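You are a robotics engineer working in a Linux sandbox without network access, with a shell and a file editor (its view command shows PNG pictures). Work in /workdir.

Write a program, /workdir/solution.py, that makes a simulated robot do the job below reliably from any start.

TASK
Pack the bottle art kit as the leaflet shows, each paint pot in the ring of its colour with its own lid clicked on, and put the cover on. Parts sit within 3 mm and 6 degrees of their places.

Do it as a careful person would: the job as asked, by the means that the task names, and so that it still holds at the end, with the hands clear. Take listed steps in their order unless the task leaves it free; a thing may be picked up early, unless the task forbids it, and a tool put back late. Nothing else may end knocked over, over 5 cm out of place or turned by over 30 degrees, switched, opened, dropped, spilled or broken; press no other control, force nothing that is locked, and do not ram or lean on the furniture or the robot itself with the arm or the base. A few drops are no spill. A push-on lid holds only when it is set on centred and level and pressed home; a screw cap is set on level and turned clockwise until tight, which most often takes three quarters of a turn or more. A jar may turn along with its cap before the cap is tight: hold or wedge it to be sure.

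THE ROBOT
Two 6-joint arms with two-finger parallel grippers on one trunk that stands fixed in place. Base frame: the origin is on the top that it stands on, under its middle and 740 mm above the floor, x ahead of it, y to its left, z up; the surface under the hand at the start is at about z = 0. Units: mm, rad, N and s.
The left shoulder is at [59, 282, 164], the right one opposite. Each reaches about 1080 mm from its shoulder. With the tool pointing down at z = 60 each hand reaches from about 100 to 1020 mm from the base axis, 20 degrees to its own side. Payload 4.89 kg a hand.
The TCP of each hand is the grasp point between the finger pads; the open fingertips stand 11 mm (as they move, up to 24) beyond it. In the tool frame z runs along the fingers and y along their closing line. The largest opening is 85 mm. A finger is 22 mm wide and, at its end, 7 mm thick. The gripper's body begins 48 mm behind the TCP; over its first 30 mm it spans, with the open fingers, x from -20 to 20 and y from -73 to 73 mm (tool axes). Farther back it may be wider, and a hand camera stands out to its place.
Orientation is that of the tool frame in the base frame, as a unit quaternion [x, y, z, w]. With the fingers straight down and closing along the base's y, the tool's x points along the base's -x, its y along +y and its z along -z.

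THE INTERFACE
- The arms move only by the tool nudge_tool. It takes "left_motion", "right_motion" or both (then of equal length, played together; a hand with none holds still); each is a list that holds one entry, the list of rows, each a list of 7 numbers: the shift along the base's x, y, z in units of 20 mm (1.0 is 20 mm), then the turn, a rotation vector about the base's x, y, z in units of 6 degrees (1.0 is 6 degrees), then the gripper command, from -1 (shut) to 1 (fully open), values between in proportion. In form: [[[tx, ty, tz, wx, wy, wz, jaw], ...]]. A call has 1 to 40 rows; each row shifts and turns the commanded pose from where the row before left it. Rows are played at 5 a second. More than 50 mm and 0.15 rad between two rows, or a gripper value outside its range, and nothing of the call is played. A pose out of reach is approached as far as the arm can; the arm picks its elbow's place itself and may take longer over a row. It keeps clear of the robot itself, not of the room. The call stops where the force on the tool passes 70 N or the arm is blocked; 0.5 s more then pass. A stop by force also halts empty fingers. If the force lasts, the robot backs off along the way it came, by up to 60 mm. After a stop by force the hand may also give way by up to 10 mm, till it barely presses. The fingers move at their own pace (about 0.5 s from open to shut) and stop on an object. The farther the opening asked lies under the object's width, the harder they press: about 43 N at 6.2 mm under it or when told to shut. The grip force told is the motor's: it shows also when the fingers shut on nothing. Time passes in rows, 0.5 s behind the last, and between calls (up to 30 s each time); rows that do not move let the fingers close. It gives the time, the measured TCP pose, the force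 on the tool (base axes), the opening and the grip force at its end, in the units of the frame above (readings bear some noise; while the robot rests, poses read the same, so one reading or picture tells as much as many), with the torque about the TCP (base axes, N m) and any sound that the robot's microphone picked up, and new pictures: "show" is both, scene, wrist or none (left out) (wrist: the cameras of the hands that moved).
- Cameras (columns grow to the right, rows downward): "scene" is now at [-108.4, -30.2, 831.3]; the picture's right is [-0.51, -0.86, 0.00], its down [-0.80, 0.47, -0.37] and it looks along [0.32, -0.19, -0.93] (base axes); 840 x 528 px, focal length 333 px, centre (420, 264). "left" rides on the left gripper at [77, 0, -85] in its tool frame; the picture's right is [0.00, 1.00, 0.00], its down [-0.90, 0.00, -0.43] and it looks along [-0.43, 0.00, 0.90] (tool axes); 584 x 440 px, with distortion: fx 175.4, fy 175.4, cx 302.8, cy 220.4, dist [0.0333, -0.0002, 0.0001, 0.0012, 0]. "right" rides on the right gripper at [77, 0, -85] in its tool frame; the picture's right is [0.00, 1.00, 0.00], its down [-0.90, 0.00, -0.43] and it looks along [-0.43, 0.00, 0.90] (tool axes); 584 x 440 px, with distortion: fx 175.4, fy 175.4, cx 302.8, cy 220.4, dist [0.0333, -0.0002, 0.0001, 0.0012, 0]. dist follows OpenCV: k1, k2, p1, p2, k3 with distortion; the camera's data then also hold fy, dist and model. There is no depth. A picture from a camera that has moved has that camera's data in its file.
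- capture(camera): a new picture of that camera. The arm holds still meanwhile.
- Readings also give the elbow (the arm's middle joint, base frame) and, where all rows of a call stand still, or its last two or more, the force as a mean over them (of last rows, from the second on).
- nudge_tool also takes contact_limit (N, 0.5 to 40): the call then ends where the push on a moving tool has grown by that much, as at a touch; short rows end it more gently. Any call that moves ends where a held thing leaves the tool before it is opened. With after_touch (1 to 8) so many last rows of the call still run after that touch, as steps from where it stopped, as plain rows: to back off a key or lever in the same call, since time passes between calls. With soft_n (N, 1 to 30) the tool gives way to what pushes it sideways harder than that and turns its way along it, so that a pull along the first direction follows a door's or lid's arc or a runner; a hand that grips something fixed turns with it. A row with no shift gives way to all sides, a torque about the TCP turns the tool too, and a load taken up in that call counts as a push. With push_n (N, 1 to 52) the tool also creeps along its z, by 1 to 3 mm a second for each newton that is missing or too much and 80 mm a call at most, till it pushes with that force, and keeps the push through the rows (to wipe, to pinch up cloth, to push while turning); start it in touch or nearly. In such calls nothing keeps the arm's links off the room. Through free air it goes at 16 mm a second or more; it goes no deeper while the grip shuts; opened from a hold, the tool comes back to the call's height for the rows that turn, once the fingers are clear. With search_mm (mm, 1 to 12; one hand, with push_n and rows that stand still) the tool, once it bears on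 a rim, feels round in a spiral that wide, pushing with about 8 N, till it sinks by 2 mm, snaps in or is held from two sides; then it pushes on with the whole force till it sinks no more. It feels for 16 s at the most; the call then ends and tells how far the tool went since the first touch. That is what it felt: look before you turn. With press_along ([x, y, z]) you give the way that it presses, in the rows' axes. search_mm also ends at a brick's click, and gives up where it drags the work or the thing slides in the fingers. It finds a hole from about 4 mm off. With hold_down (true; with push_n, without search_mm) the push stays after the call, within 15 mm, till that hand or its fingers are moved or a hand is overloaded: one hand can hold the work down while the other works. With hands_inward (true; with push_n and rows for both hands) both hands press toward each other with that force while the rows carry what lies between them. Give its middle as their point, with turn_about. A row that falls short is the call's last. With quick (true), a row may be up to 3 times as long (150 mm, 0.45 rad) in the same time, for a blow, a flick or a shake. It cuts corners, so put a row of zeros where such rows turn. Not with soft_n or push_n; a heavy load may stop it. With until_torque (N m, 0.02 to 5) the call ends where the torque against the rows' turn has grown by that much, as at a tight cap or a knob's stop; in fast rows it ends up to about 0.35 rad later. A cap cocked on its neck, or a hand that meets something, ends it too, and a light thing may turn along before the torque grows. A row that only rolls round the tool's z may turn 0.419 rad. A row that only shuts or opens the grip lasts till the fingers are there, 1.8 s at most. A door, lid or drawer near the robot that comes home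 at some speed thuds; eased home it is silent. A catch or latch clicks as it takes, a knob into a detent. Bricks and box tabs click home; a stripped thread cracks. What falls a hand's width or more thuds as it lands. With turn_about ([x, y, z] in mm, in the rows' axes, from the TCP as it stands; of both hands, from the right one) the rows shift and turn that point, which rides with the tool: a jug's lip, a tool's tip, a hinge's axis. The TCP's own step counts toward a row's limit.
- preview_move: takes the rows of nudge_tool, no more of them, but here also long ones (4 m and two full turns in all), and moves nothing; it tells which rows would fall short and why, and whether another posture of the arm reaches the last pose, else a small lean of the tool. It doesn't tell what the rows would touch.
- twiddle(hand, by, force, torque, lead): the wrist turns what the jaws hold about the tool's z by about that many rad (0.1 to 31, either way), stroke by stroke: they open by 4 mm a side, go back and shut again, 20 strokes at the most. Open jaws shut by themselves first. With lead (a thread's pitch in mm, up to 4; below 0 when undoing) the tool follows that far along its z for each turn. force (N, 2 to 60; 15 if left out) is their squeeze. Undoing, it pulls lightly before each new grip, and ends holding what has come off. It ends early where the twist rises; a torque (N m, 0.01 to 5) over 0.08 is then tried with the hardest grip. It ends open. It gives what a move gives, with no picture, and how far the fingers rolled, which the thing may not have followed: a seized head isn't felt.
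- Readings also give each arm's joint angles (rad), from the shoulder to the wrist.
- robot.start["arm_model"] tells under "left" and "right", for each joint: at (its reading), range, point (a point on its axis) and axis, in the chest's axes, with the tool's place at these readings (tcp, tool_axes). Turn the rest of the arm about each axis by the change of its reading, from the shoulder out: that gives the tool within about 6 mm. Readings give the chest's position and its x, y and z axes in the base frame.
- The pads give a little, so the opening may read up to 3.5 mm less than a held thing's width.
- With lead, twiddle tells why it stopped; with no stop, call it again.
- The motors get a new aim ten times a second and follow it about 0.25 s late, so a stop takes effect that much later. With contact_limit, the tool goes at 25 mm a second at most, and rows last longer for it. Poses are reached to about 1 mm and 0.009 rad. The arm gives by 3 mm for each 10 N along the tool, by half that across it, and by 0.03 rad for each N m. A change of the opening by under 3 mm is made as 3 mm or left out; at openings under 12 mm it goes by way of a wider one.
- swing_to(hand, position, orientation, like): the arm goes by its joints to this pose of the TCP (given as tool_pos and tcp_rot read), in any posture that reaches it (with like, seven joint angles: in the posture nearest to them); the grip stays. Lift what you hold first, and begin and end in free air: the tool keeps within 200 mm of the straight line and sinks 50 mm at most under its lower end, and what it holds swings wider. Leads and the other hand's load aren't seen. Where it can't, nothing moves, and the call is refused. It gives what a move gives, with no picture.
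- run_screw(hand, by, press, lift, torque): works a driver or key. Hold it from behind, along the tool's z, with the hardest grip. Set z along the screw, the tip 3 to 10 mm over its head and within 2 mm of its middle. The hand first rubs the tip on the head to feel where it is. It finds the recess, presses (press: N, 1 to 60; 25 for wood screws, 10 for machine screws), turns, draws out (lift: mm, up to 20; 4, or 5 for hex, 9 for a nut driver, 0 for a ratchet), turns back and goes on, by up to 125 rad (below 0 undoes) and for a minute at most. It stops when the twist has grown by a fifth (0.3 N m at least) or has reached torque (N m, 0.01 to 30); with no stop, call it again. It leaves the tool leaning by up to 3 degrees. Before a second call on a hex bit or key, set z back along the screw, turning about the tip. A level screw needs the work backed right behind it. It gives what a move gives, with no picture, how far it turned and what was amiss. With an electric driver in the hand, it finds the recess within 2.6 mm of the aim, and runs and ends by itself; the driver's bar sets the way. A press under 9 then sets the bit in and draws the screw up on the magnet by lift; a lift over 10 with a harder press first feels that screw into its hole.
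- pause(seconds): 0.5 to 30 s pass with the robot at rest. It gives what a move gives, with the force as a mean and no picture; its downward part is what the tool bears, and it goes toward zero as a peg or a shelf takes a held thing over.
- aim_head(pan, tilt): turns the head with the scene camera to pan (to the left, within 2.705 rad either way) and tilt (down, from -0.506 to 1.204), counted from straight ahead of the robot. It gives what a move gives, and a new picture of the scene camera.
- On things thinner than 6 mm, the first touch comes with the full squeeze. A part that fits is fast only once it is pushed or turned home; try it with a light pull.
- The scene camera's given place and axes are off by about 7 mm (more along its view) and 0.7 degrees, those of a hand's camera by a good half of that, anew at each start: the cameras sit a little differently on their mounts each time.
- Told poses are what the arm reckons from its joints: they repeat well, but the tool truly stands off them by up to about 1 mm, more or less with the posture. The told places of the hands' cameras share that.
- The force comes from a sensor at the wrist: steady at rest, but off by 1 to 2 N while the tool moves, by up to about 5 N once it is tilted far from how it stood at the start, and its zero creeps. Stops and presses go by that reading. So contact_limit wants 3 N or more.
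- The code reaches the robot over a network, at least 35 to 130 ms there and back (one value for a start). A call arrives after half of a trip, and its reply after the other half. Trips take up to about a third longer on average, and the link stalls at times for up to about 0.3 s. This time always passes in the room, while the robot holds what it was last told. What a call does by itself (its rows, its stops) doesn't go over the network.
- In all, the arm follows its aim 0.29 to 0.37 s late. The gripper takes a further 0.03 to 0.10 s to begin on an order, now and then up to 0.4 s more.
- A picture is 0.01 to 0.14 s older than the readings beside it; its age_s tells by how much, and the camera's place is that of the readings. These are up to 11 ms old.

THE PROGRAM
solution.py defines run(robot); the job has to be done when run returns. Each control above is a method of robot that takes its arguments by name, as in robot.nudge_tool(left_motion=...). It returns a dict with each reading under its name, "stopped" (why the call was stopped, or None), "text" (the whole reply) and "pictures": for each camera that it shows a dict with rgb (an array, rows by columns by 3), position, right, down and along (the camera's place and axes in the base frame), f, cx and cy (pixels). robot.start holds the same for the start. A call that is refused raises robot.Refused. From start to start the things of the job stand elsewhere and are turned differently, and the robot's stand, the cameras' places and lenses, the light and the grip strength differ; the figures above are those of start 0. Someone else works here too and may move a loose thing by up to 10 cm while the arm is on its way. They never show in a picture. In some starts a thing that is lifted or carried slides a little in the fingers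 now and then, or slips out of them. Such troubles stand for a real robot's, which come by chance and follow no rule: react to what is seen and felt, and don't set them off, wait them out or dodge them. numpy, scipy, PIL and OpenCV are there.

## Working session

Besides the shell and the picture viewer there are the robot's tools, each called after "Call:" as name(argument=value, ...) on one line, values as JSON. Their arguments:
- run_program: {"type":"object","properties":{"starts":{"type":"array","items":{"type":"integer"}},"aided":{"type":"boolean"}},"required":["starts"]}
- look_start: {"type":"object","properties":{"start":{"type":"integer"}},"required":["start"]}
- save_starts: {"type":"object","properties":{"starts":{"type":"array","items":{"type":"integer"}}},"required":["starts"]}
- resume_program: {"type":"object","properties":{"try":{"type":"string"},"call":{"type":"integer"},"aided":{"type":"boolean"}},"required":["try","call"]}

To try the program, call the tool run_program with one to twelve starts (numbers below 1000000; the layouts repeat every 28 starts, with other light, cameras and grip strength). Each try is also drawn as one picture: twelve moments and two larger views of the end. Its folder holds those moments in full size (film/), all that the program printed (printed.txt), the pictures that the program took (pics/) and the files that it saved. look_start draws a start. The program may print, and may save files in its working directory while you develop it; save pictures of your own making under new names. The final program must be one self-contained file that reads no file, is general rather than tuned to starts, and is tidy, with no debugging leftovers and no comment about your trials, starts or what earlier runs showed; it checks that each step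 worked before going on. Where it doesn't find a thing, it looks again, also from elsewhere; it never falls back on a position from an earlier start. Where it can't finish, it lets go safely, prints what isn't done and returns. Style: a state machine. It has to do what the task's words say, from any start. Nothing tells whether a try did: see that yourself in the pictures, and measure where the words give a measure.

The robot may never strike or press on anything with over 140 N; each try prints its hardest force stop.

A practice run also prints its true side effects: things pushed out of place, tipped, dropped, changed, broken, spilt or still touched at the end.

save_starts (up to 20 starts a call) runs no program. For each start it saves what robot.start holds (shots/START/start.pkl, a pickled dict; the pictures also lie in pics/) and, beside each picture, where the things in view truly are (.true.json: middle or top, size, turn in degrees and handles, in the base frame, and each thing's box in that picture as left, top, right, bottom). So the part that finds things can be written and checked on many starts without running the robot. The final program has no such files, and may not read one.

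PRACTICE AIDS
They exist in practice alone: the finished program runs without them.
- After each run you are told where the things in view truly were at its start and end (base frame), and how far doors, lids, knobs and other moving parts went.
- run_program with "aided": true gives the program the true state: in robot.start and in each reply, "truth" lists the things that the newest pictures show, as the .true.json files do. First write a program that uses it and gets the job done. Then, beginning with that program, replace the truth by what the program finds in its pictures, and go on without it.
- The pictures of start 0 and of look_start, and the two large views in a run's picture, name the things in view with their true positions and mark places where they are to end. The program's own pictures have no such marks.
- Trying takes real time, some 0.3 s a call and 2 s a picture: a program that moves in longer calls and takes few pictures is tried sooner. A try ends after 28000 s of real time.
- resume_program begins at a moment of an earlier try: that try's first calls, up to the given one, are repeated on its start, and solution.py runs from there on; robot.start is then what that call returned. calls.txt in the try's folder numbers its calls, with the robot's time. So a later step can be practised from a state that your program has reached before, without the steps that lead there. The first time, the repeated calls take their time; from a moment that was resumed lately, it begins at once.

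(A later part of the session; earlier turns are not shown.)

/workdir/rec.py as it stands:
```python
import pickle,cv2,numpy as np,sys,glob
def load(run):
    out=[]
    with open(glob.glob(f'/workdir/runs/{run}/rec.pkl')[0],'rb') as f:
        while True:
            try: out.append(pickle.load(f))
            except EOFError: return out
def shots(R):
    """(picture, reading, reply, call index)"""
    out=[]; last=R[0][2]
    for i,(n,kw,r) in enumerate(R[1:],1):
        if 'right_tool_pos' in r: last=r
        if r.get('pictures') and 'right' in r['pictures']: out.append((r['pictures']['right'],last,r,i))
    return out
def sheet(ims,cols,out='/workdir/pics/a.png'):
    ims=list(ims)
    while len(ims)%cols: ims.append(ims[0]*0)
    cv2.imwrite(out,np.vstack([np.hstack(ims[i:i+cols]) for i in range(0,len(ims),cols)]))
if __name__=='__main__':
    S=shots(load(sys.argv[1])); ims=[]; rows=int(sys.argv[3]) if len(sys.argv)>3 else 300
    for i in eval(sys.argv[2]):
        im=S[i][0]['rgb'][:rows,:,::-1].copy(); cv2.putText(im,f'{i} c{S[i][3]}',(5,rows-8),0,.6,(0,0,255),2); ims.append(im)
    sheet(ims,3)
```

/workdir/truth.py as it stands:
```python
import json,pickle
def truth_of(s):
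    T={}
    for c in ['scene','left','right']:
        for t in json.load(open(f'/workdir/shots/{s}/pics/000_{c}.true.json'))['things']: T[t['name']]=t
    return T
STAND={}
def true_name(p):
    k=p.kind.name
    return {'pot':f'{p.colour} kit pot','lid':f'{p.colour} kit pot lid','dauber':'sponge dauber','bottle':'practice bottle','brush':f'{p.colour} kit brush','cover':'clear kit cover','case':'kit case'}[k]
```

```bash
cd /workdir && ls && wc -l src/*.py && cat build.py dev_rec.py devlib.py
```

```text
a.txt
b.txt
b_survey.py
body.py
build.py
cal
dev_rec.py
devlib.py
fix5.pkl
hold0.pkl
hold1.pkl
met1.py
met2.py
mont.py
mounts.pkl
ortho.py
par.sh
pics
prevdata.pkl
rec.py
runs
selffit.pkl
shots
show.py
solution.py
src
start0
t10.py
t11.py
t12.py
t13.py
t14.py
t15.py
t16.py
t2.py
t3.py
t4.py
t5.py
t6.py
t7.py
t8.py
t9.py
t_fitself.py
t_fitself2.py
t_fitself3.py
t_hold.py
t_kin.py
t_plan.py
t_prev.py
t_short.py
t_slide.py
tab.py
truth.py
vis0.py
xlib.py
  295 src/p1_geom.py
  159 src/p2_kit.py
  262 src/p3_plan.py
   89 src/p4_arm.py
  302 src/p5_fit.py
  355 src/p6_find.py
  464 src/p7_job.py
 1926 total
import sys,glob,re
# build.py final | dev [body]
mode=sys.argv[1]
src=''.join(open(f).read() for f in sorted(glob.glob('/workdir/src/p*.py')))
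if mode=='final':
    src=''.join(l for l in src.splitlines(True) if not l.rstrip().endswith('#DBG'))
else:
    src+=open('/workdir/dev_rec.py').read()
    src+=open(sys.argv[2]).read() if len(sys.argv)>2 else '\n_run=run\ndef run(robot):\n    global REC\n    REC=Recorder(robot)\n    _run(REC)\n'
open('/workdir/solution.py','w').write(src)


# ---- development only
import pickle as _pk, time as _tm
def LOG(*a):
    with open('log.txt','a') as f: print(*[np.round(x,2).tolist() if isinstance(x,(np.ndarray,np.floating,float)) else x for x in a],file=f)
class Recorder:
    def __init__(s,robot):
        s._r=robot; s.start=robot.start; s.Refused=robot.Refused; s.n=0; s.clock=0; s.truth={}
        _pk.dump(('start',{},robot.start),open('rec.pkl','wb'))
    def __getattr__(s,name):
        f=getattr(s._r,name)
        def call(**kw):
            r=f(**kw); s.n+=1; s.clock=r.get('clock',s.clock)
            for t in r.get('truth') or []: s.truth[t['name']]=(t,s.n)
            q=dict(r)
            if q.get('pictures'): q['pictures']={k:dict(v) for k,v in q['pictures'].items()}
            with open('rec.pkl','ab') as o: _pk.dump((name,kw,q),o)
            return r
        return call
def TRUE(p):
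    k=p.kind.name
    n={'pot':f'{p.colour} kit pot','lid':f'{p.colour} kit pot lid','dauber':'sponge dauber','bottle':'practice bottle','brush':f'{p.colour} kit brush','cover':'clear kit cover','case':'kit case'}[k]
    if n not in REC.truth: return ''
    t,i=REC.truth[n]
    return f"T{[int(c) for c in t['centre']]} y{t['yaw']:.0f} t{t['tilt']}"+(f'@{i}' if i<REC.n else '')
def DUMP(j):
    w=j.world
    d=dict(n=REC.n,mount=j.mount,bal=j.balance,board=w.board,case=w.case.pose,parts=[(p.pose,p.packed) for p in w.parts],racks=[(r.pose,r.half) for r in w.racks],
           part=None if j.part is None else w.parts.index(j.part),held=None if j.hold is None else j.hold.pose,state=__import__('sys')._getframe(2).f_code.co_name,
           grasp=j.transfer.pick.grasp if j.transfer is not None and j.transfer.pick is not None else None)
    with open('dump.pkl','ab') as o: _pk.dump(d,o)
import glob,os
for f in sorted(glob.glob('/workdir/src/p*.py')): exec(compile(open(f).read(),f,'exec'))
from rec import load,shots,sheet
from truth import true_name
np.set_printoptions(precision=2,suppress=True,linewidth=200)
RUNS=sorted(os.path.basename(r) for r in glob.glob('/workdir/runs/01[12]_*'))
def tool_of(rd): return shift(rd['right_tool_pos'])@turn(Rotation.from_quat(rd['right_tcp_rot']).as_rotvec())
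_r=load('011_start0')[0][2]; TOLD=told_mount(_r['pictures']['right'],tool_of(_r))
def views_of(S,mount=TOLD): return [View(p,tool_of(rd),rd['right_gripper_width'],mount) for p,rd,_,_ in S]
def true_pose(p,t):
    R=turn(t['yaw']*DEG*Z)
    if p.kind is BRUSH: R=R@turn(90*DEG*Y)
    elif p.kind is BOTTLE: R=turn((t['yaw']+90)*DEG*Z)
    elif t['tilt']: R=turn((1 if p.kind is LID else -1)*t['tilt']*DEG*Y)@(R if not p.kind.round else np.eye(4))
    mid=p.kind.middle if p.kind is not CASE else np.array([0,0,17-FOAM_TOP])
    return shift(t['centre'])@R@shift(-mid)
def true_world(S):
    T={}
    for s in S[::-1]:
        for t in s[2].get('truth',[]): T[t['name']]=t
    w=World()
    for p in [w.case]+w.parts:
        if true_name(p) in T: p.pose=true_pose(p,T[true_name(p)])
    return w
def overlay(view,items,centre,half=45,k=4):
    c=np.round(view.project(np.array(centre,float))).astype(int); x0,y0=c-half
    im=cv2.warpAffine(view.image[:,:,::-1].copy(),np.array([[k,0,-x0*k],[0,k,-y0*k]],float),(2*half*k,2*half*k),flags=cv2.INTER_CUBIC).clip(0,255).astype(np.uint8)
    for shape,pose,*h in items:
        s=Sighting(view,shape,pose,1.5,*h)
        for p,m,c in zip(view.project(s.points),s.misses,s.contrast):
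            cv2.circle(im,tuple(np.round((p-(x0,y0))*k).astype(int)),1,(0,255,0) if abs(m)<.7 and c>3.5 else (255,0,255),-1)
    return im
VERB=False
def LOG(*a):
    if VERB: print(*[np.round(x,2) if isinstance(x,(np.ndarray,np.floating,float)) else x for x in a])
import pickle
def setup(run,n=12,layers=True):
    S=shots(load(run)); tw=true_world(S[:12]); m,c,board,bal=pickle.load(open(f'/workdir/cal/{run}.pkl','rb'))
    V=views_of(S[:n],m)
    for v in V*layers: add_layers(v,bal)
    w=World(); w.board=tw.board=board; w.case.pose=c
    return S,tw,V,w,m,bal

class REC: n=0; clock=0
def TRUE(p): return ''

def dumps(run):
    out=[]
    with open(f'/workdir/runs/{run}/dump.pkl','rb') as f:
        while True:
            try: out.append(pickle.load(f))
            except EOFError: return out
def world_of(d):
    w=World(); w.board=d['board']; w.case.pose=d['case']; w.surveyed=True
    for p,(pose,packed) in zip(w.parts,d['parts']): p.pose,p.packed=pose,packed
    w.racks=[Solid(a,b) for a,b in d['racks']]
    return w
class Run:
    def __init__(s,run):
        s.name=run; s.R=load(run); s.S={x[3]:x for x in shots(s.R)}; s.D={d['n']:d for d in dumps(run)}
    def view(s,n,layers=True):
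        d=s.D[n]; v=views_of([s.S[n]],d['mount'])[0]
        if layers: add_layers(v,d['bal'])
        return v
    def truth(s,n,part):
        return next((t for t in s.S[n][2].get('truth',[]) if t['name']==true_name(part)),None)
    def tool(s,n): return tool_of(s.S[n][1])
```

```bash
cd /workdir && cat src/p0*.py src/p1*.py
```

```text
import itertools
from collections import Counter

import cv2
import numpy as np
from scipy.ndimage import gaussian_filter1d
from scipy.optimize import least_squares
from scipy.spatial.transform import Rotation

# ---------------------------------------------------------------------------
# Poses: 4 x 4 matrices, lengths in mm
# ---------------------------------------------------------------------------
X, Y, Z = np.eye(3)
DEG = np.pi / 180


def unit(v):
    return v / np.maximum(np.linalg.norm(v, axis=-1, keepdims=True), 1e-9)


def shift(*v):
    pose = np.eye(4)
    pose[:3, 3] = np.ravel(v)
    return pose


def turn(rotvec):
    pose = np.eye(4)
    pose[:3, :3] = cv2.Rodrigues(np.array(rotvec, float))[0]
    return pose


def rotvec_of(pose):
    return Rotation.from_matrix(pose[..., :3, :3]).as_rotvec()


def angle_of(pose):
    return np.linalg.norm(rotvec_of(pose), axis=-1)


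def inverse(pose):
    return np.linalg.inv(pose)


def carry(pose, points):
    """Points given in the frame `pose` (or in several), in the outer frame."""
    points = np.asarray(points, float)
    if pose.ndim == 2:
        return points @ pose[:3, :3].T + pose[:3, 3]
    return points @ pose[:, :3, :3].transpose(0, 2, 1) + pose[:, None, :3, 3]


def swing(a, b):
    """The smallest turn that takes direction a to direction b."""
    axis = np.cross(a, b)
    if np.linalg.norm(axis) < 1e-9:
        axis = np.cross(a, X if abs(a[0]) < 0.9 else Y) * 1e-6
    return turn(unit(axis) * angle_between(a, b))


def angle_between(a, b):
    return np.arctan2(np.linalg.norm(np.cross(a, b)), np.dot(a, b))


def tilt_of(pose):
    return angle_between(pose[:3, 2], Z)


def yaw_of(pose):
    return np.arctan2(pose[1, 0], pose[0, 0])


def gap(a, b):
    return np.linalg.norm(a[:3, 3] - b[:3, 3])


def circle(radius, z=0.0, count=40, centre=(0, 0)):
    angle = np.arange(count) * 2 * np.pi / count
    return np.column_stack([centre[0] + radius * np.cos(angle),
                            centre[1] + radius * np.sin(angle), np.full(count, z)])


DOWN = turn(np.pi * Y)      # tool pointing down, its camera toward the robot


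class Solid:
    """A box, or with round=True a cylinder along its z: what has to be kept clear of."""

    def __init__(self, pose, half, round=False):
        self.pose, self.half, self.round = pose, np.array(half, float), round

    def at(self, pose):
        return Solid(pose @ self.pose, self.half, self.round)

    def distance(self, points):
        q = np.abs((points - self.pose[:3, 3]) @ self.pose[:3, :3])
        if self.round:
            q = np.stack([np.hypot(q[..., 0], q[..., 1]), q[..., 2]], -1) - self.half[1:]
        else:
            q = q - self.half
        return np.linalg.norm(np.maximum(q, 0), axis=-1) + np.minimum(q.max(-1), 0)

    def corners(self):
        if self.round:
            local = np.vstack([circle(self.half[0], z, 16) for z in (-self.half[2], self.half[2])])
        else:
            local = np.array(list(itertools.product((-1, 1), repeat=3))) * self.half
        return carry(self.pose, local)

    def skin(self, spacing=25.0):
        """Points spread over the surface."""
        steps = [np.linspace(-h, h, int(2 * h / spacing) + 2) for h in self.half]
        if self.round:
            local = np.vstack([circle(self.half[0], z, 12) for z in steps[2]])
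        else:
            local = np.array(list(itertools.product(*steps)))
            local = local[np.isclose(np.abs(local), self.half).sum(1) >= 2]
        return carry(self.pose, local)


def box(low, high):
    low, high = np.array(low, float), np.array(high, float)
    return Solid(shift((low + high) / 2), (high - low) / 2)


def rod(a, b, radius):
    a, b = np.array(a, float), np.array(b, float)
    return Solid(shift((a + b) / 2) @ swing(Z, b - a), (radius, radius, np.linalg.norm(b - a) / 2), True)


# ---------------------------------------------------------------------------
# The robot: kinematics and shape of the right arm (the left is its mirror image)
# ---------------------------------------------------------------------------
SHOULDER = np.array([60.0, -420.0, 164.0])
UPPER_ARM, FOREARM, WRIST_LINK, HAND_LENGTH, WRIST_OFFSET = 425.0, 392.0, 100.0, 242.0, 134.0
CHAIN = [(shift(SHOULDER), Z), (np.eye(4), Y), (shift(0, 0, UPPER_ARM), Y),         # way to each joint, and its axis
         (shift(0, 7, FOREARM) @ turn(90 * DEG * Y), -Y), (shift(0, WRIST_OFFSET - 7, WRIST_LINK), -Z),
         (shift(0, HAND_LENGTH, 0) @ turn(90 * DEG * Y) @ turn(-90 * DEG * X), Z)]
JOINT_LOW = np.array([-2.9, -1.6, 0.25, -1.1, 0.3, -2.98])
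JOINT_HIGH = np.array([2.9, 1.9, 2.8, 4.7, 2.84, 2.98])
PARKED = np.array([90, 0, 20, 20, 90, 0]) * DEG
MIRROR = np.diag([1.0, -1.0, 1.0, 1.0])
CAMERA_AT = np.array([77.0, 0.0, -85.0])
FULL_OPENING = 85.0


def link_frames(q):
    """Forward kinematics: for rows of joint angles, the base's frame and that behind each joint. The last is the tool's."""
    frames = [np.tile(np.eye(4), (len(q), 1, 1))]
    for (way, axis), angles in zip(CHAIN, q.T):
        joint = frames[0].copy()
        joint[:, :3, :3] = Rotation.from_rotvec(np.outer(angles, axis)).as_matrix()
        frames.append(frames[-1] @ way @ joint)
    return frames


def joints_for(tools):
    """Inverse kinematics in the elbow-up posture; NaN where a pose is out of reach."""
    x, axis = tools[:, :3, 0], tools[:, :3, 2]
    last = tools[:, :3, 3] - HAND_LENGTH * axis - SHOULDER
    with np.errstate(invalid='ignore'):
        q1 = np.arctan2(last[:, 1], last[:, 0]) - np.arcsin(WRIST_OFFSET / np.hypot(last[:, 0], last[:, 1]))
        ahead = np.outer(np.cos(q1), X) + np.outer(np.sin(q1), Y)
        q5 = np.arccos((axis * np.cross(Z, ahead)).sum(1))
        pitch = np.arctan2(-(axis * ahead).sum(1), -axis[:, 2])
        link = np.cos(pitch)[:, None] * ahead - np.outer(np.sin(pitch), Z)
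        first = last - WRIST_LINK * link
        out, up = (first * ahead).sum(1), first[:, 2]
        q3 = np.arccos((out ** 2 + up ** 2 - UPPER_ARM ** 2 - FOREARM ** 2) / (2 * UPPER_ARM * FOREARM))
    q2 = np.arctan2(out, up) - np.arctan2(FOREARM * np.sin(q3), UPPER_ARM + FOREARM * np.cos(q3))
    q6 = np.arctan2((np.cross(x, link) * axis).sum(1), -(link * x).sum(1))
    return np.column_stack([q1, q2, q3, q2 + q3 - pitch, q5, q6])


# The robot as the arm's controller keeps it apart from itself: capsules (frame, start, end, radius).
STAND = [(0, (0, 0, 0), (0, 0, 26), 52), (0, (0, 0, 0), (0, 0, 81), 32), (0, (-2, 0, 103), (-75, 0, 409), 18),
         (0, (-86, 0, 419), (-100, 0, 900), 18), (0, (64, 412, 42), (43, 427, 175), 87),
         (0, (53, 446, 160), (-82, 414, 187), 75), (0, (-84, 428, 164), (-81, 426, 589), 54)]
BASE = [(0, (73, -415, 35), (50, -421, 190), 86)]
UPPER = [(1, (0, 56, 13), (0, 134, -2), 69), (2, (0, 135, -6), (0, 152, 384), 82)]
ELBOW = [(3, (0, 18, -6), (0, 124, 7), 64)]
LOWER = [(3, (0, -14, 12), (0, 18, 414), 49)]
WRIST = [(4, (0, -17, 11), (0, 116, -9), 49), (4, (0, 143, -37), (0, 145, 104), 21), (5, (0, -31, 0), (0, 90, 0), 37)]
HAND = [(6, (0, 0, -129), (-9, 0, -101), 47), (6, (0, -60, -47), (0, 60, -47), 19),
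        (6, (0, -46, 0), (0, 46, 0), 12), (6, (49, 0, -110), (80, 0, -98), 17)]
KEPT_APART = [(UPPER[1:] + ELBOW + LOWER + WRIST + HAND, STAND), (WRIST + HAND, BASE + UPPER), (LOWER, BASE), (HAND, LOWER)]


def capsules_at(frames, capsules):
    """Starts, spans and radii of the capsules."""
    ends = np.stack([carry(frames[frame], (start, end)) for frame, start, end, _ in capsules], 1)
    return ends[:, :, 0], ends[:, :, 1] - ends[:, :, 0], np.array([capsule[3] for capsule in capsules], float)


def room_between(first, second):
    """The least distance between two sets of capsules, for each pose."""
    u, v, w = first[1][:, :, None], second[1][:, None], first[0][:, :, None] - second[0][:, None]
    uu, uv, vv, uw, vw = ((a * b).sum(-1) for a, b in ((u, u), (u, v), (v, v), (u, w), (v, w)))
    s = np.clip((uv * vw - vv * uw) / np.maximum(uu * vv - uv ** 2, 1e-6), 0, 1)
    t = np.clip((uv * s + vw) / vv, 0, 1)
    s = np.clip((uv * t - uw) / np.maximum(uu, 1e-6), 0, 1)
    return (np.linalg.norm(w + s[..., None] * u - t[..., None] * v, axis=-1) - first[2][:, None] - second[2]).min((1, 2))


def bare_links(frames, capsules):
    """The links with their true thickness."""
    starts, spans, radii = capsules_at(frames, capsules)
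    return starts, spans, np.clip(radii, 44, 62)


def fingertip(opening):
    """How far the fingertips stand beyond the TCP."""
    return float(np.interp(opening, [0, 15, 30, 46, 60, 85], [23.8, 24.2, 23.3, 21.4, 18.9, 11.0]))


def hand_balls(opening):
    """The gripper and its camera as balls (x, y, z, radius) in the tool frame."""
    tip, half = fingertip(opening), opening / 2
    finger = [(x, half + y, tip - back, 0) for x in (-11, -4, 4, 11)
              for y, back in ((0, 0), (7.5, 0), (0, 9), (7.5, 9), (0, 19), (8.5, 19), (14, 30), (23, 41))]
    finger += [(x, half + 25, tip - back, 8) for x in (-7, 7) for back in (51, 68)]
    finger += [(0, 56, -80, 15), (10, 28, -58, 12), (-10, 28, -58, 12)]
    body = [(0, 0, -68, 22), (0, 0, -100, 39), (0, 0, -125, 40), (-34, 0, -119, 23), (85, 0, -97, 23), (55, 0, -118, 18)]
    return np.array(finger + [(x, -y, z, r) for x, y, z, r in finger] + body, float)


TABLE = box((-1500, -1500, -100), (1500, 1500, 0))
ROBOT_BODY = [rod((0, 0, 0), (0, 0, 42), 50), rod((0, 0, 0), (0, 0, 100), 30), box((-130, -28, 78), (73, 28, 102)),
              rod((-15, 0, 100), (-83, 0, 390), 27), rod((-83, 0, 390), (-100, 0, 900), 30),
              rod((60, -420, 0), (60, -420, 225), 68), rod((60, 420, 0), (60, 420, 235), 76),
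              rod((60, 420, 164), (-140, 420, 164), 62)]


class Space:
    """Tells how much room the arm, the hand and its load have.

    fixed: the room's fixtures; loose: what the hand has to pass; refused: poses that the arm would not take.
    """

    def __init__(self, fixed, loose, refused):
        self.fixed, self.loose, self.refused = fixed, loose, refused

    def arm_room(self, tools, opening, load=None):
        """Spare room toward the robot itself and the fixtures; negative where a pose won't do."""
        q = joints_for(tools)
        room = np.full(len(q), -1e3)
        valid = ((q > JOINT_LOW) & (q < JOINT_HIGH)).all(1)
        if valid.any():
            frames, tools = link_frames(q[valid]), tools[valid]
            rooms = [room_between(capsules_at(frames, a), capsules_at(frames, b)) - 4 for a, b in KEPT_APART]
            starts, spans, radii = bare_links(frames, ELBOW + LOWER + WRIST)
            arm = starts[:, None] + np.linspace(0, 1, 6)[:, None, None] * spans[:, None]
            hand, hand_radii = self.hand_points(tools, opening)
            rooms += [(solid.distance(arm) - radii).min((1, 2)) - 12 for solid in self.fixed + [TABLE.at(shift(0, 0, 15))]]
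            rooms += [(solid.distance(hand) - hand_radii).min(1) - 5 for solid in self.fixed + ROBOT_BODY]
            rooms += [np.linalg.norm(tools[:, :3, 3] - pose[:3, 3], axis=1) + 150 * angle_of(tools @ inverse(pose)) - 25
                      for pose in self.refused]
            if load is not None:
                held = carry(tools, load)
                rooms += [solid.distance(held).min(1) - 4 for solid in self.fixed + ROBOT_BODY]
                rooms += [room_between((held, 0 * held, np.zeros(len(load))), bare_links(frames, UPPER + LOWER)) - 6]
            room[valid] = np.min(rooms, 0)
        return room

    def hand_room(self, tools, opening, load=None):
        """Distance from the hand and its load to the nearest loose thing or surface."""
        points, radii = self.hand_points(tools, opening)
        if load is not None:
            points, radii = np.concatenate([points, carry(tools, load)], 1), np.append(radii, np.zeros(len(load)))
        middle = (points.max((0, 1)) + points.min((0, 1))) / 2
        reach = np.linalg.norm(points - middle, axis=-1).max() + 60
        rooms = [(solid.distance(points) - radii).min(1) for solid in self.loose if solid.distance(middle) < reach]
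        return np.min(rooms + [np.full(len(tools), 60.0)], 0)

    @staticmethod
    def hand_points(tools, opening):
        balls = hand_balls(opening)
        return carry(tools, balls[:, :3]), balls[:, 3]


def blend(a, b, extra_turns=0, step=15.0, turn_step=0.06):
    """Poses from a to b: straight, turning about the vertical, with the lean carried along in the hand's frame."""
    def split(tool):
        x, y, z, w = Rotation.from_matrix((tool @ DOWN.T)[:3, :3]).as_quat()
        yaw = 2 * np.arctan2(z, w)
        return yaw, rotvec_of(turn(-yaw * Z) @ tool @ DOWN.T)
    (yaw_a, lean_a), (yaw_b, lean_b) = split(a), split(b)
    roll = (yaw_b - yaw_a + np.pi) % (2 * np.pi) - np.pi + 2 * np.pi * extra_turns
    count = int(max(gap(a, b) / step, np.hypot(roll, np.linalg.norm(lean_b - lean_a)) / turn_step)) + 1
    share = np.linspace(0, 1, count + 1)[:, None]
    tools = np.tile(np.eye(4), (count + 1, 1, 1))
    turned = Rotation.from_rotvec((yaw_a + share * roll) * Z) * Rotation.from_rotvec(lean_a + share * (lean_b - lean_a))
    tools[:, :3, :3] = turned.as_matrix() @ DOWN[:3, :3]
    tools[:, :3, 3] = a[:3, 3] + share * (b[:3, 3] - a[:3, 3])
    return toolscat: 'src/p0*.py': No such file or directory
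```

```bash
cd /workdir && cat src/p2*.py src/p3*.py
```

```text
# ---------------------------------------------------------------------------
# The kit. Round parts have their axis along their z, the others lie along their x.
# ---------------------------------------------------------------------------
BOARD_TOP = 9.0
RACK_HEIGHT = 10.0          # of a brush in its rack above the board
FOAM_TOP = 21.0             # above the case's foot; the case's frame lies in the foam's top
WELL_DEPTH, POCKET_DEPTH, BRUSH_REST = 12.0, 7.0, 10.7
WELLS = {'green': (-1, 51), 'yellow': (-48, 51), 'blue': (-95, 51),
         'black': (-1, 5), 'white': (-48, 5), 'red': (-95, 5)}
DAUBER_HOLE, POCKET = (42, 28), (90, 21)
BRUSH_LINES = {'purple': -60, 'orange': -34}
LID_SEAT = 22.8             # of a lid's rim above the foot of its pot


class Kind:
    """Shape of a part and how to take hold of it.

    pinch: points that may lie between the pads; beyond: how far the fingertips reach past them;
    leans: angles between the fingers and the part's z, the best first; spins: turns about z that
    leave the part's place the same; entry: how far above its place it meets that place's rim;
    drop: how far it may slide into its place by itself.
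    """

    def __init__(self, name, solids, width=0.0, pinch=(), beyond=0.0, leans=(), spins=24, entry=WELL_DEPTH, drop=0.0):
        self.name, self.solids, self.width, self.entry, self.drop = name, solids, width, entry, drop
        self.round = spins > 2
        self.spins = [turn(k * 2 * np.pi / spins * Z) for k in range(spins)]
        self.skin = np.vstack([solid.skin() for solid in solids])
        self.middle = (self.skin.max(0) + self.skin.min(0)) / 2
        self.grasps, self.grasp_costs = [], []
        for point, lean, sign, less in itertools.product(pinch, leans, (1, -1), (0, 2.5)):
            if sign > 0 or lean % 180:
                for spin in self.spins if self.round else (np.eye(4), turn(np.pi * Z)):
                    self.grasps.append(shift(point) @ spin @ turn(sign * lean * DEG * Y) @ DOWN
                                       @ shift(0, 0, beyond - less - fingertip(width)))
                    self.grasp_costs.append(min(abs(lean - leans[0]), 45) / 6 + 1.6 * less + (point != pinch[0]))
        self.grasps, self.grasp_costs = np.array(self.grasps), np.array(self.grasp_costs)


def drum(radius, low, high):
    return rod((0, 0, low), (0, 0, high), radius)


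ANY_LEAN = (0, 15, 30, 45, 60, 75, 90, 120)
POT = Kind('pot', [drum(14, 0, 22), drum(12, 22, 30)], 28, [(0, 0, 16)], 4.5, ANY_LEAN, drop=6)
LID = Kind('lid', [drum(15.5, 0, 11)], 31, [(0, 0, 6)], 3.8, (0, 12, 60, 90), entry=7.2, drop=1)
DAUBER = Kind('dauber', [drum(13, 0, 18), drum(7, 18, 40)], 14, [(0, 0, 30)], 7, ANY_LEAN, drop=2)
BRUSH = Kind('brush', [drum(5, -79.5, 79.5)], 10, [(0, 0, -5), (0, 0, -20), (0, 0, 10)], 6, (90, 75, 105, 60, 120), entry=7, drop=3.5)
BOTTLE = Kind('bottle', [box((-46, -23, 0), (23, 23, 19)), rod((23, 0, 9.5), (46, 0, 9.5), 9)],
              45, [(-4, 0, 9.5)], 4, (0, 15), spins=1, entry=POCKET_DEPTH, drop=4.5)
COVER = Kind('cover', [box((-124.5, -79.5, 0), (124.5, 79.5, 54)), box((-30, -8, 54), (30, 8, 72))],
             16, [(0, 0, 64)], 6, (0, 12), spins=2, drop=1)
CASE = Kind('case', [box((-126, -81, -FOAM_TOP), (126, 81, -WELL_DEPTH)), box((-120, -75, -WELL_DEPTH), (120, 75, 0))]
            + [box((x - 4, -74, 0), (x + 4, -20, 13)) for x in (-40, 40)], spins=1)


class Part:
    """A thing of the kit, where it was last seen, and its place in the case."""

    def __init__(self, kind, colour, place=None):
        self.kind, self.colour, self.place = kind, colour, place
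        self.pose = None
        self.packed = self.clicked = False

    def __str__(self):
        return f'{self.colour} {self.kind.name}'

    def solids(self):
        return [] if self.pose is None else [solid.at(self.pose) for solid in self.kind.solids]

    def middle(self):
        return carry(self.pose, self.kind.middle)


def leaflet_order():
    """The parts in the order in which the leaflet packs them."""
    parts = []
    for row in (('green', 'yellow', 'blue'), ('black', 'white', 'red')):
        parts += [Part(POT, colour, shift(*WELLS[colour], -WELL_DEPTH)) for colour in row]
        parts += [Part(LID, colour, shift(*WELLS[colour], LID_SEAT - WELL_DEPTH)) for colour in row]
    parts.append(Part(DAUBER, 'sponge', shift(*DAUBER_HOLE, -WELL_DEPTH)))
    parts.append(Part(BOTTLE, 'white', shift(*POCKET, -POCKET_DEPTH) @ turn(90 * DEG * Z)))
    parts += [Part(BRUSH, colour, shift(5, y, BRUSH_REST) @ turn(90 * DEG * Y)) for colour, y in BRUSH_LINES.items()]
    parts.append(Part(COVER, 'clear', shift(0, 0, -WELL_DEPTH)))
    return parts


# The work place, in the frame of the board: its origin lies under the middle of the board's far edge.
BOARD = box((-345, -435, -20), (0, 435, BOARD_TOP))
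WORK_AREA = box((-640, -540, -10), (130, 540, 150))
LEAFLET = box((0, -226, 0), (40, 226, 310)).at(shift(1, 0, 0) @ turn(33 * DEG * Y))
CLOTHS = [box((-345, 480, 0), (0, 700, 45)), box((-345, -700, 0), (0, -480, 45))]
SURROUNDINGS = [LEAFLET, box((225, -1500, 0), (400, 1500, 1500)), box((125, -1500, 430), (400, 1500, 900)),
                box((-1000, 715, 0), (400, 900, 1500))]


class World:
    """What is known of the things on the table."""

    def __init__(self):
        self.board = None
        self.case = Part(CASE, 'kit')
        self.parts = leaflet_order()
        self.racks = []
        self.refused = []
        self.surveyed = False
        self.offers = []  #DBG

    def part(self, kind, colour):
        return next(part for part in self.parts if part.kind is kind and part.colour == colour)

    def things(self):
        return [thing for thing in [self.case] + self.parts if thing.pose is not None]

    def set_case(self, pose):
        """What is packed goes along with the case."""
        for part in self.parts:
            if part.packed:
                part.pose = pose @ inverse(self.case.pose) @ part.pose
        self.case.pose = pose

    def ground(self, points, with_case=True):
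        """Height of the table, the board or the case's foam under each point."""
        on_board = (np.abs(carry(inverse(self.board @ BOARD.pose), points)[:, :2]) < BOARD.half[:2]).all(1)
        height = np.where(on_board, BOARD_TOP, 0.0)
        if with_case and self.case.pose is not None:
            local = carry(inverse(self.case.pose), points)
            height = np.where((np.abs(local[:, :2]) < (120, 75)).all(1), points[:, 2] - local[:, 2], height)
        return height

    def note_racks(self):
        """A brush that lies above the board lies in a rack."""
        for brush in self.things():
            if brush.kind is BRUSH and brush.pose[2, 3] > BOARD_TOP + RACK_HEIGHT:
                frame = shift(*brush.pose[:2, 3], BOARD_TOP) @ swing(X, unit(brush.pose[:3, 2] * (1, 1, 0)))
                self.racks += [box((x - 5, -12, 0), (x + 5, 12, 20)).at(frame) for x in (-45, 35)]

    def space(self, *without):
        if self.board is None:
            fixed = [solid.at(shift(485, 0, 0)) for solid in SURROUNDINGS[1:3]]
        else:
            fixed = [solid.at(self.board) for solid in SURROUNDINGS]
        if not self.surveyed:
            return Space(fixed, [TABLE.at(shift(0, 0, 85))], self.refused)
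        loose = [TABLE] + [solid.at(self.board) for solid in [BOARD] + CLOTHS] + self.racks
        loose += [solid for thing in self.things() if thing not in without for solid in thing.solids()]
        return Space(fixed, loose, self.refused)

    def offset(self, part):
        """How far the part is from its place: sideways and upward in mm, and in degrees."""
        place = self.case.pose @ part.place
        away = (part.middle() - carry(place, part.kind.middle)) @ self.case.pose[:3, :3]
        if part.kind.round:
            angle = angle_between(part.pose[:3, 2], place[:3, 2])
        else:
            angle = min(angle_of(inverse(place @ spin) @ part.pose) for spin in part.kind.spins)
        return np.hypot(*away[:2]), away[2], angle / DEG


# ---------------------------------------------------------------------------
# Planning of grasps, placements and routes
# ---------------------------------------------------------------------------
LOOK_HEIGHT = 55.0          # of the hand above a grasp, for the last look
ABOVE_PLACE = 40.0          # of a part above its place, before it is let down


def raised(tool, height, along=Z):
    return shift(height * along) @ tool


def shortfall(room, wanted):
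    return np.maximum(1 - room / wanted, 0)


def rate_columns(space, tools, alongs, heights, opening, load=None):
    """Cost of going straight in to each of the poses; infinite where something is in the way."""
    stack = np.repeat(tools[:, None], len(heights), 1)
    stack[..., :3, 3] += np.array(heights)[:, None] * np.broadcast_to(alongs, (len(tools), 3))[:, None]
    cost = np.full(len(tools), np.inf)
    fits = np.flatnonzero(space.hand_room(stack[:, 0], opening) > 1)
    if len(fits):
        stack = stack[fits].reshape(-1, 4, 4)
        arm = space.arm_room(stack, opening, load).reshape(len(fits), -1).min(1)
        hand = space.hand_room(stack, opening).reshape(len(fits), -1)[:, 1:].min(1)
        cost[fits] = np.where((hand > 1) & (arm > 0), 5 * shortfall(hand, 6) + 3 * shortfall(arm, 25), np.inf)
    return cost


def hand_lean(tools):
    return np.arccos(np.clip(-tools[:, 2, 2], -1, 1)) / DEG


def plan_places(world, part, held, goal, surface, most_drop, near=None):
    """Ways to bring the part, held as `held`, to `goal` in the frame `surface`, best first.

    Each is (cost, tool pose with the part in its place, height above that at which to let go).
    """
    kind, up = part.kind, surface[:3, 2]
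    tools = np.array([surface @ goal @ spin @ inverse(held) for spin in kind.spins])
    opening = kind.width + 5
    lowest = carry(inverse(surface) @ tools, hand_balls(opening)[:, :3])[..., 2].min(1)
    drops = np.maximum(1.6 - lowest, 0)
    usable = drops <= most_drop
    if not usable.any():
        return []
    tools, drops = tools[usable], drops[usable]
    releases = np.array([raised(tool, drop, up) for tool, drop in zip(tools, drops)])
    cost = rate_columns(world.space(part), releases, up, (0, 4.5, 18, ABOVE_PLACE + 15), opening, carry(held, kind.skin))
    cost += drops / 3 + hand_lean(tools) / 15
    rings = carry(world.case.pose, (*np.mean(list(WELLS.values()), 0), 0))
    cost += np.linalg.norm(carry(tools, CAMERA_AT[None])[:, 0, :2] - rings[:2], axis=1) / 100
    if near is not None:
        cost += angle_of(tools @ inverse(near)) / DEG / 4
    return [(cost[i], tools[i], drops[i]) for i in np.argsort(cost) if np.isfinite(cost[i])]


class Pick:
    def __init__(self, cost, grasp, tool, along, opening):
        self.cost, self.grasp, self.tool, self.along, self.opening = cost, grasp, tool, along, opening


def plan_picks(world, part, tool_now):
    """The grasps that can be reached, best first."""
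    kind, space = part.kind, world.space(part)
    tools = part.pose @ kind.grasps
    keep = (hand_lean(tools) < 70) & (np.abs(tools[:, 2, 1]) < 0.6) & np.isfinite(joints_for(tools)).all(1)
    tools, grasps = tools[keep], kind.grasps[keep]
    if not keep.any():
        return []
    roll = np.abs(joints_for(tools)[:, 5] - joints_for(tool_now[None])[0, 5])
    base = kind.grasp_costs[keep] + 0.25 * roll + 5 * np.abs(tools[:, 2, 1])
    picks = []
    for spare, penalty in ((18, 0), (10, 1.5), (6, 3)):
        if len([pick for pick in picks if pick.cost < penalty + 2]) > 3:
            break
        for alongs, extra in ((-tools[:, :3, 2], 0), (np.tile(Z, (len(tools), 1)), 0.5)):
            cost = base + penalty + extra + rate_columns(space, tools, alongs, (0, 4.5, 18, 35, LOOK_HEIGHT), kind.width + spare)
            picks += [Pick(cost[i], grasps[i], tools[i], alongs[i], kind.width + spare) for i in np.flatnonzero(np.isfinite(cost))]
    return sorted(picks, key=lambda pick: pick.cost)


class Transfer:
    """A part's way to its place in the case or, if a spot is given, to that pose on the board."""

    def __init__(self, world, part, spot=None):
        self.world, self.part, self.spot = world, part, spot
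        self.entry = part.kind.entry if spot is None else 0.0
        self.pick = None

    def surface(self):
        return self.world.case.pose if self.spot is None else shift(0, 0, BOARD_TOP)

    def goal(self):
        return self.world.case.pose @ self.part.place if self.spot is None else self.spot

    def places(self, held, near=None):
        surface = self.surface()
        most_drop = self.part.kind.drop if self.spot is None else 1.0
        return plan_places(self.world, self.part, held, inverse(surface) @ self.goal(), surface, most_drop, near)

    def plan(self, picks):
        """Chooses the pick that serves best for both ends; tells whether there is one."""
        best, costs = np.inf, {}
        for pick in picks:
            if pick.cost >= best:
                break
            held = inverse(pick.grasp)
            key = tuple(np.round(held[:3, 2 * self.part.kind.round:], 1).ravel() + 0.0)
            if key not in costs:
                costs[key] = min([cost for cost, _, _ in self.places(held)], default=np.inf)
            if pick.cost + costs[key] < best:
                best, self.pick = pick.cost + costs[key], pick
        return self.pick is not None


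def standing(kind, yaw, tilt=0.0):
    """The attitude of a part that rests on the board with its middle above the origin."""
    attitude = turn(yaw * Z) @ turn(tilt * Y) @ shift(-kind.middle)
    return raised(attitude, BOARD_TOP - carry(attitude, kind.skin)[:, 2].min())


def free_spots(world, part, attitude, near, room=30.0, apart=25.0):
    """Poses on the board at which the part has room around it, the nearest to `near` first."""
    spots = carry(world.board, [(x, y, 0) for x in range(-315, -25, 10) for y in range(-405, 406, 10)])
    others = [thing for thing in world.things() if thing is not part]
    skin = carry(attitude, part.kind.skin)
    solids = [solid for thing in others for solid in thing.solids()] + world.racks + world.space().fixed + ROBOT_BODY
    cores = np.array([thing.middle() for thing in others] + [rack.pose[:3, 3] for rack in world.racks])
    rooms = [solid.distance(spots[:, None] + skin).min(1) for solid in solids]
    rooms += [solid.at(attitude).distance(cores - spots[:, None]).min(1) for solid in part.kind.solids]
    rooms = np.min(rooms, 0)
    cost = np.linalg.norm(spots[:, :2] - near[:2], axis=1) / 100 + 5 * shortfall(rooms, room)
    chosen = []
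    for i in np.argsort(cost):
        if rooms[i] > 4 and all(np.linalg.norm(spots[i] - other) >= apart for other in chosen):
            chosen.append(spots[i])
            yield shift(spots[i]) @ attitude


def handy_spots(world, part, lying_too=True):
    """Where to set a part down so as to take it anew: upright if it can stand, else lying."""
    kind, near = part.kind, np.array([300.0, part.pose[1, 3] / 2, 0])
    if kind is COVER:
        attitudes, near = [standing(kind, yaw_of(part.pose) + k * 30 * DEG) for k in (0, 1, -1, 3)], np.array([420.0, -400, 0])
    elif kind is BOTTLE:
        attitudes = [standing(kind, k * 90 * DEG) for k in range(4)]
    else:
        attitudes = [standing(kind, 0)] * (kind is not BRUSH)
        attitudes += [standing(kind, k * 90 * DEG, 90 * DEG) for k in range(4)] * (lying_too and kind is not LID)
    for attitude in attitudes:
        yield from itertools.islice(free_spots(world, part, attitude, near, 45, 50), 5)


def supposing(part, pose, question):
    """The answer to the question if the part were at the pose."""
    true_pose, part.pose = part.pose, pose
    try:
        return question()
    finally:
        part.pose = true_pose


def plan_transfer(world, part, tool, stages=2):
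    """The next transfer that brings the part on toward its place, by way of the board if it must."""
    picks = plan_picks(world, part, tool)
    direct = Transfer(world, part)
    if direct.plan(picks):
        return direct
    for spot in handy_spots(world, part, stages > 1) if picks and stages else ():
        staged = Transfer(world, part, spot)
        if staged.plan(picks) and supposing(part, spot, lambda: plan_transfer(world, part, tool, min(stages - 1, int(tilt_of(spot) > 1)))):
            return staged
    return None


def plan_clearing(world, part, tool):
    """A transfer that takes a loose neighbour out of the part's way."""
    def distance(other):
        return min(solid.distance(carry(part.pose, part.kind.skin)).min() for solid in other.solids())

    def opens_up():
        return plan_transfer(world, part, tool, 1)

    loose = [other for other in world.parts if other is not part and other.pose is not None and not other.packed]
    for other in sorted(loose, key=distance)[:3]:
        picks = plan_picks(world, other, tool)
        if picks and supposing(other, None, opens_up):
            lying = other.kind.round and tilt_of(other.pose) > 1
            attitude = standing(other.kind, np.arctan2(*other.pose[1::-1, 2 * lying]), 90 * DEG * lying)
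            away = other.middle() + 25 * unit(other.middle() - part.middle())
            for spot in itertools.islice(free_spots(world, other, attitude, away, 8 if other.kind is COVER else 30, 15), 25):
                clearing = Transfer(world, other, spot)
                if supposing(other, spot, lambda: plan_picks(world, part, tool) and opens_up()) and clearing.plan(picks):
                    return clearing
    return None


def plan_slide(world):
    """How to slide the case, if at all, so that the hand has room to put the long parts and the cover on."""
    def has_room(case_pose):
        bare = World()
        bare.board, bare.surveyed, bare.case.pose = world.board, True, case_pose
        return all(any(Transfer(bare, part).places(inverse(grasp)) for grasp in part.kind.grasps[::3])
                   for part in bare.parts if part.kind in (BOTTLE, BRUSH, COVER))

    case = world.case
    if has_room(case.pose):
        return None
    others = [solid for thing in world.things() if thing is not case and not thing.packed for solid in thing.solids()] + world.racks
    outline = carry(case.pose, np.vstack([solid.skin(8) for solid in CASE.solids[:2]]))
    for length, angle in itertools.product((20, 30, 40), (0, 30, -30, 60, -60, 90, -90)):
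        step = carry(turn(angle * DEG * Z), length * X)
        if min(solid.distance(outline + step).min() for solid in others) > 6 and has_room(shift(0.7 * step) @ case.pose):
            return step
    return None


def plan_route(space, start, goal, opening, load=None, margin=12.0):
    """Legs (end pose, extra turns) from start to goal, as low and direct as the room allows, or None."""
    ends = space.hand_room(np.array([start, goal]), opening, load)
    slack = min(space.arm_room(np.array([start, goal]), opening, load).min(), 0) - 0.5

    def clear(tools, wanted):
        return (space.arm_room(tools, opening, load).min() >= slack
                and space.hand_room(tools, opening, load).min() >= wanted
                and np.abs(np.diff(joints_for(tools), axis=0)).max() < 0.4)

    def across(a, b):
        for extra in (0, 1, -1):
            tools = blend(a, b, extra)
            if clear(tools, min(margin, space.hand_room(np.array([a, b]), opening, load).min() - 1)):
                return b, extra

    def stations(a, b):
        for (x, y), share in itertools.product(((330, -150), (260, 60), (400, -330), (380, 120), (300, -560)),
                                               (0.5, 0.0, 1.0)):
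            for extra in (0, 1, -1):
                tools = blend(a, b, extra)
                station = tools[int(share * (len(tools) - 1))].copy()
                station[:3, 3] = x, y, max(a[2, 3], b[2, 3])
                yield station

    for detour, rise in itertools.product((False, True), (0, 15, 35, 60, 100)):
        level = max(start[2, 3], goal[2, 3]) + rise
        a, b = raised(start, level - start[2, 3]), raised(goal, level - goal[2, 3])
        if rise == 0 and ends.min() >= 40:
            a, b = start, goal
        up, down = blend(start, a), blend(b, goal)
        if space.hand_room(np.array([a, b]), opening, load).min() < margin and gap(a, b) > 30:
            continue
        if not (clear(up, min(ends[0], margin) - 3) and clear(down, min(ends[1], margin) - 3)):
            continue
        for station in stations(a, b) if detour else [None]:
            legs = [across(a, b)] if station is None else [across(a, station)]
            if station is not None and legs[0] is not None:
                legs.append(across(station, b))
            if all(leg is not None for leg in legs):
                return [(a, 0)] + legs + [(goal, 0)]
    return None
```

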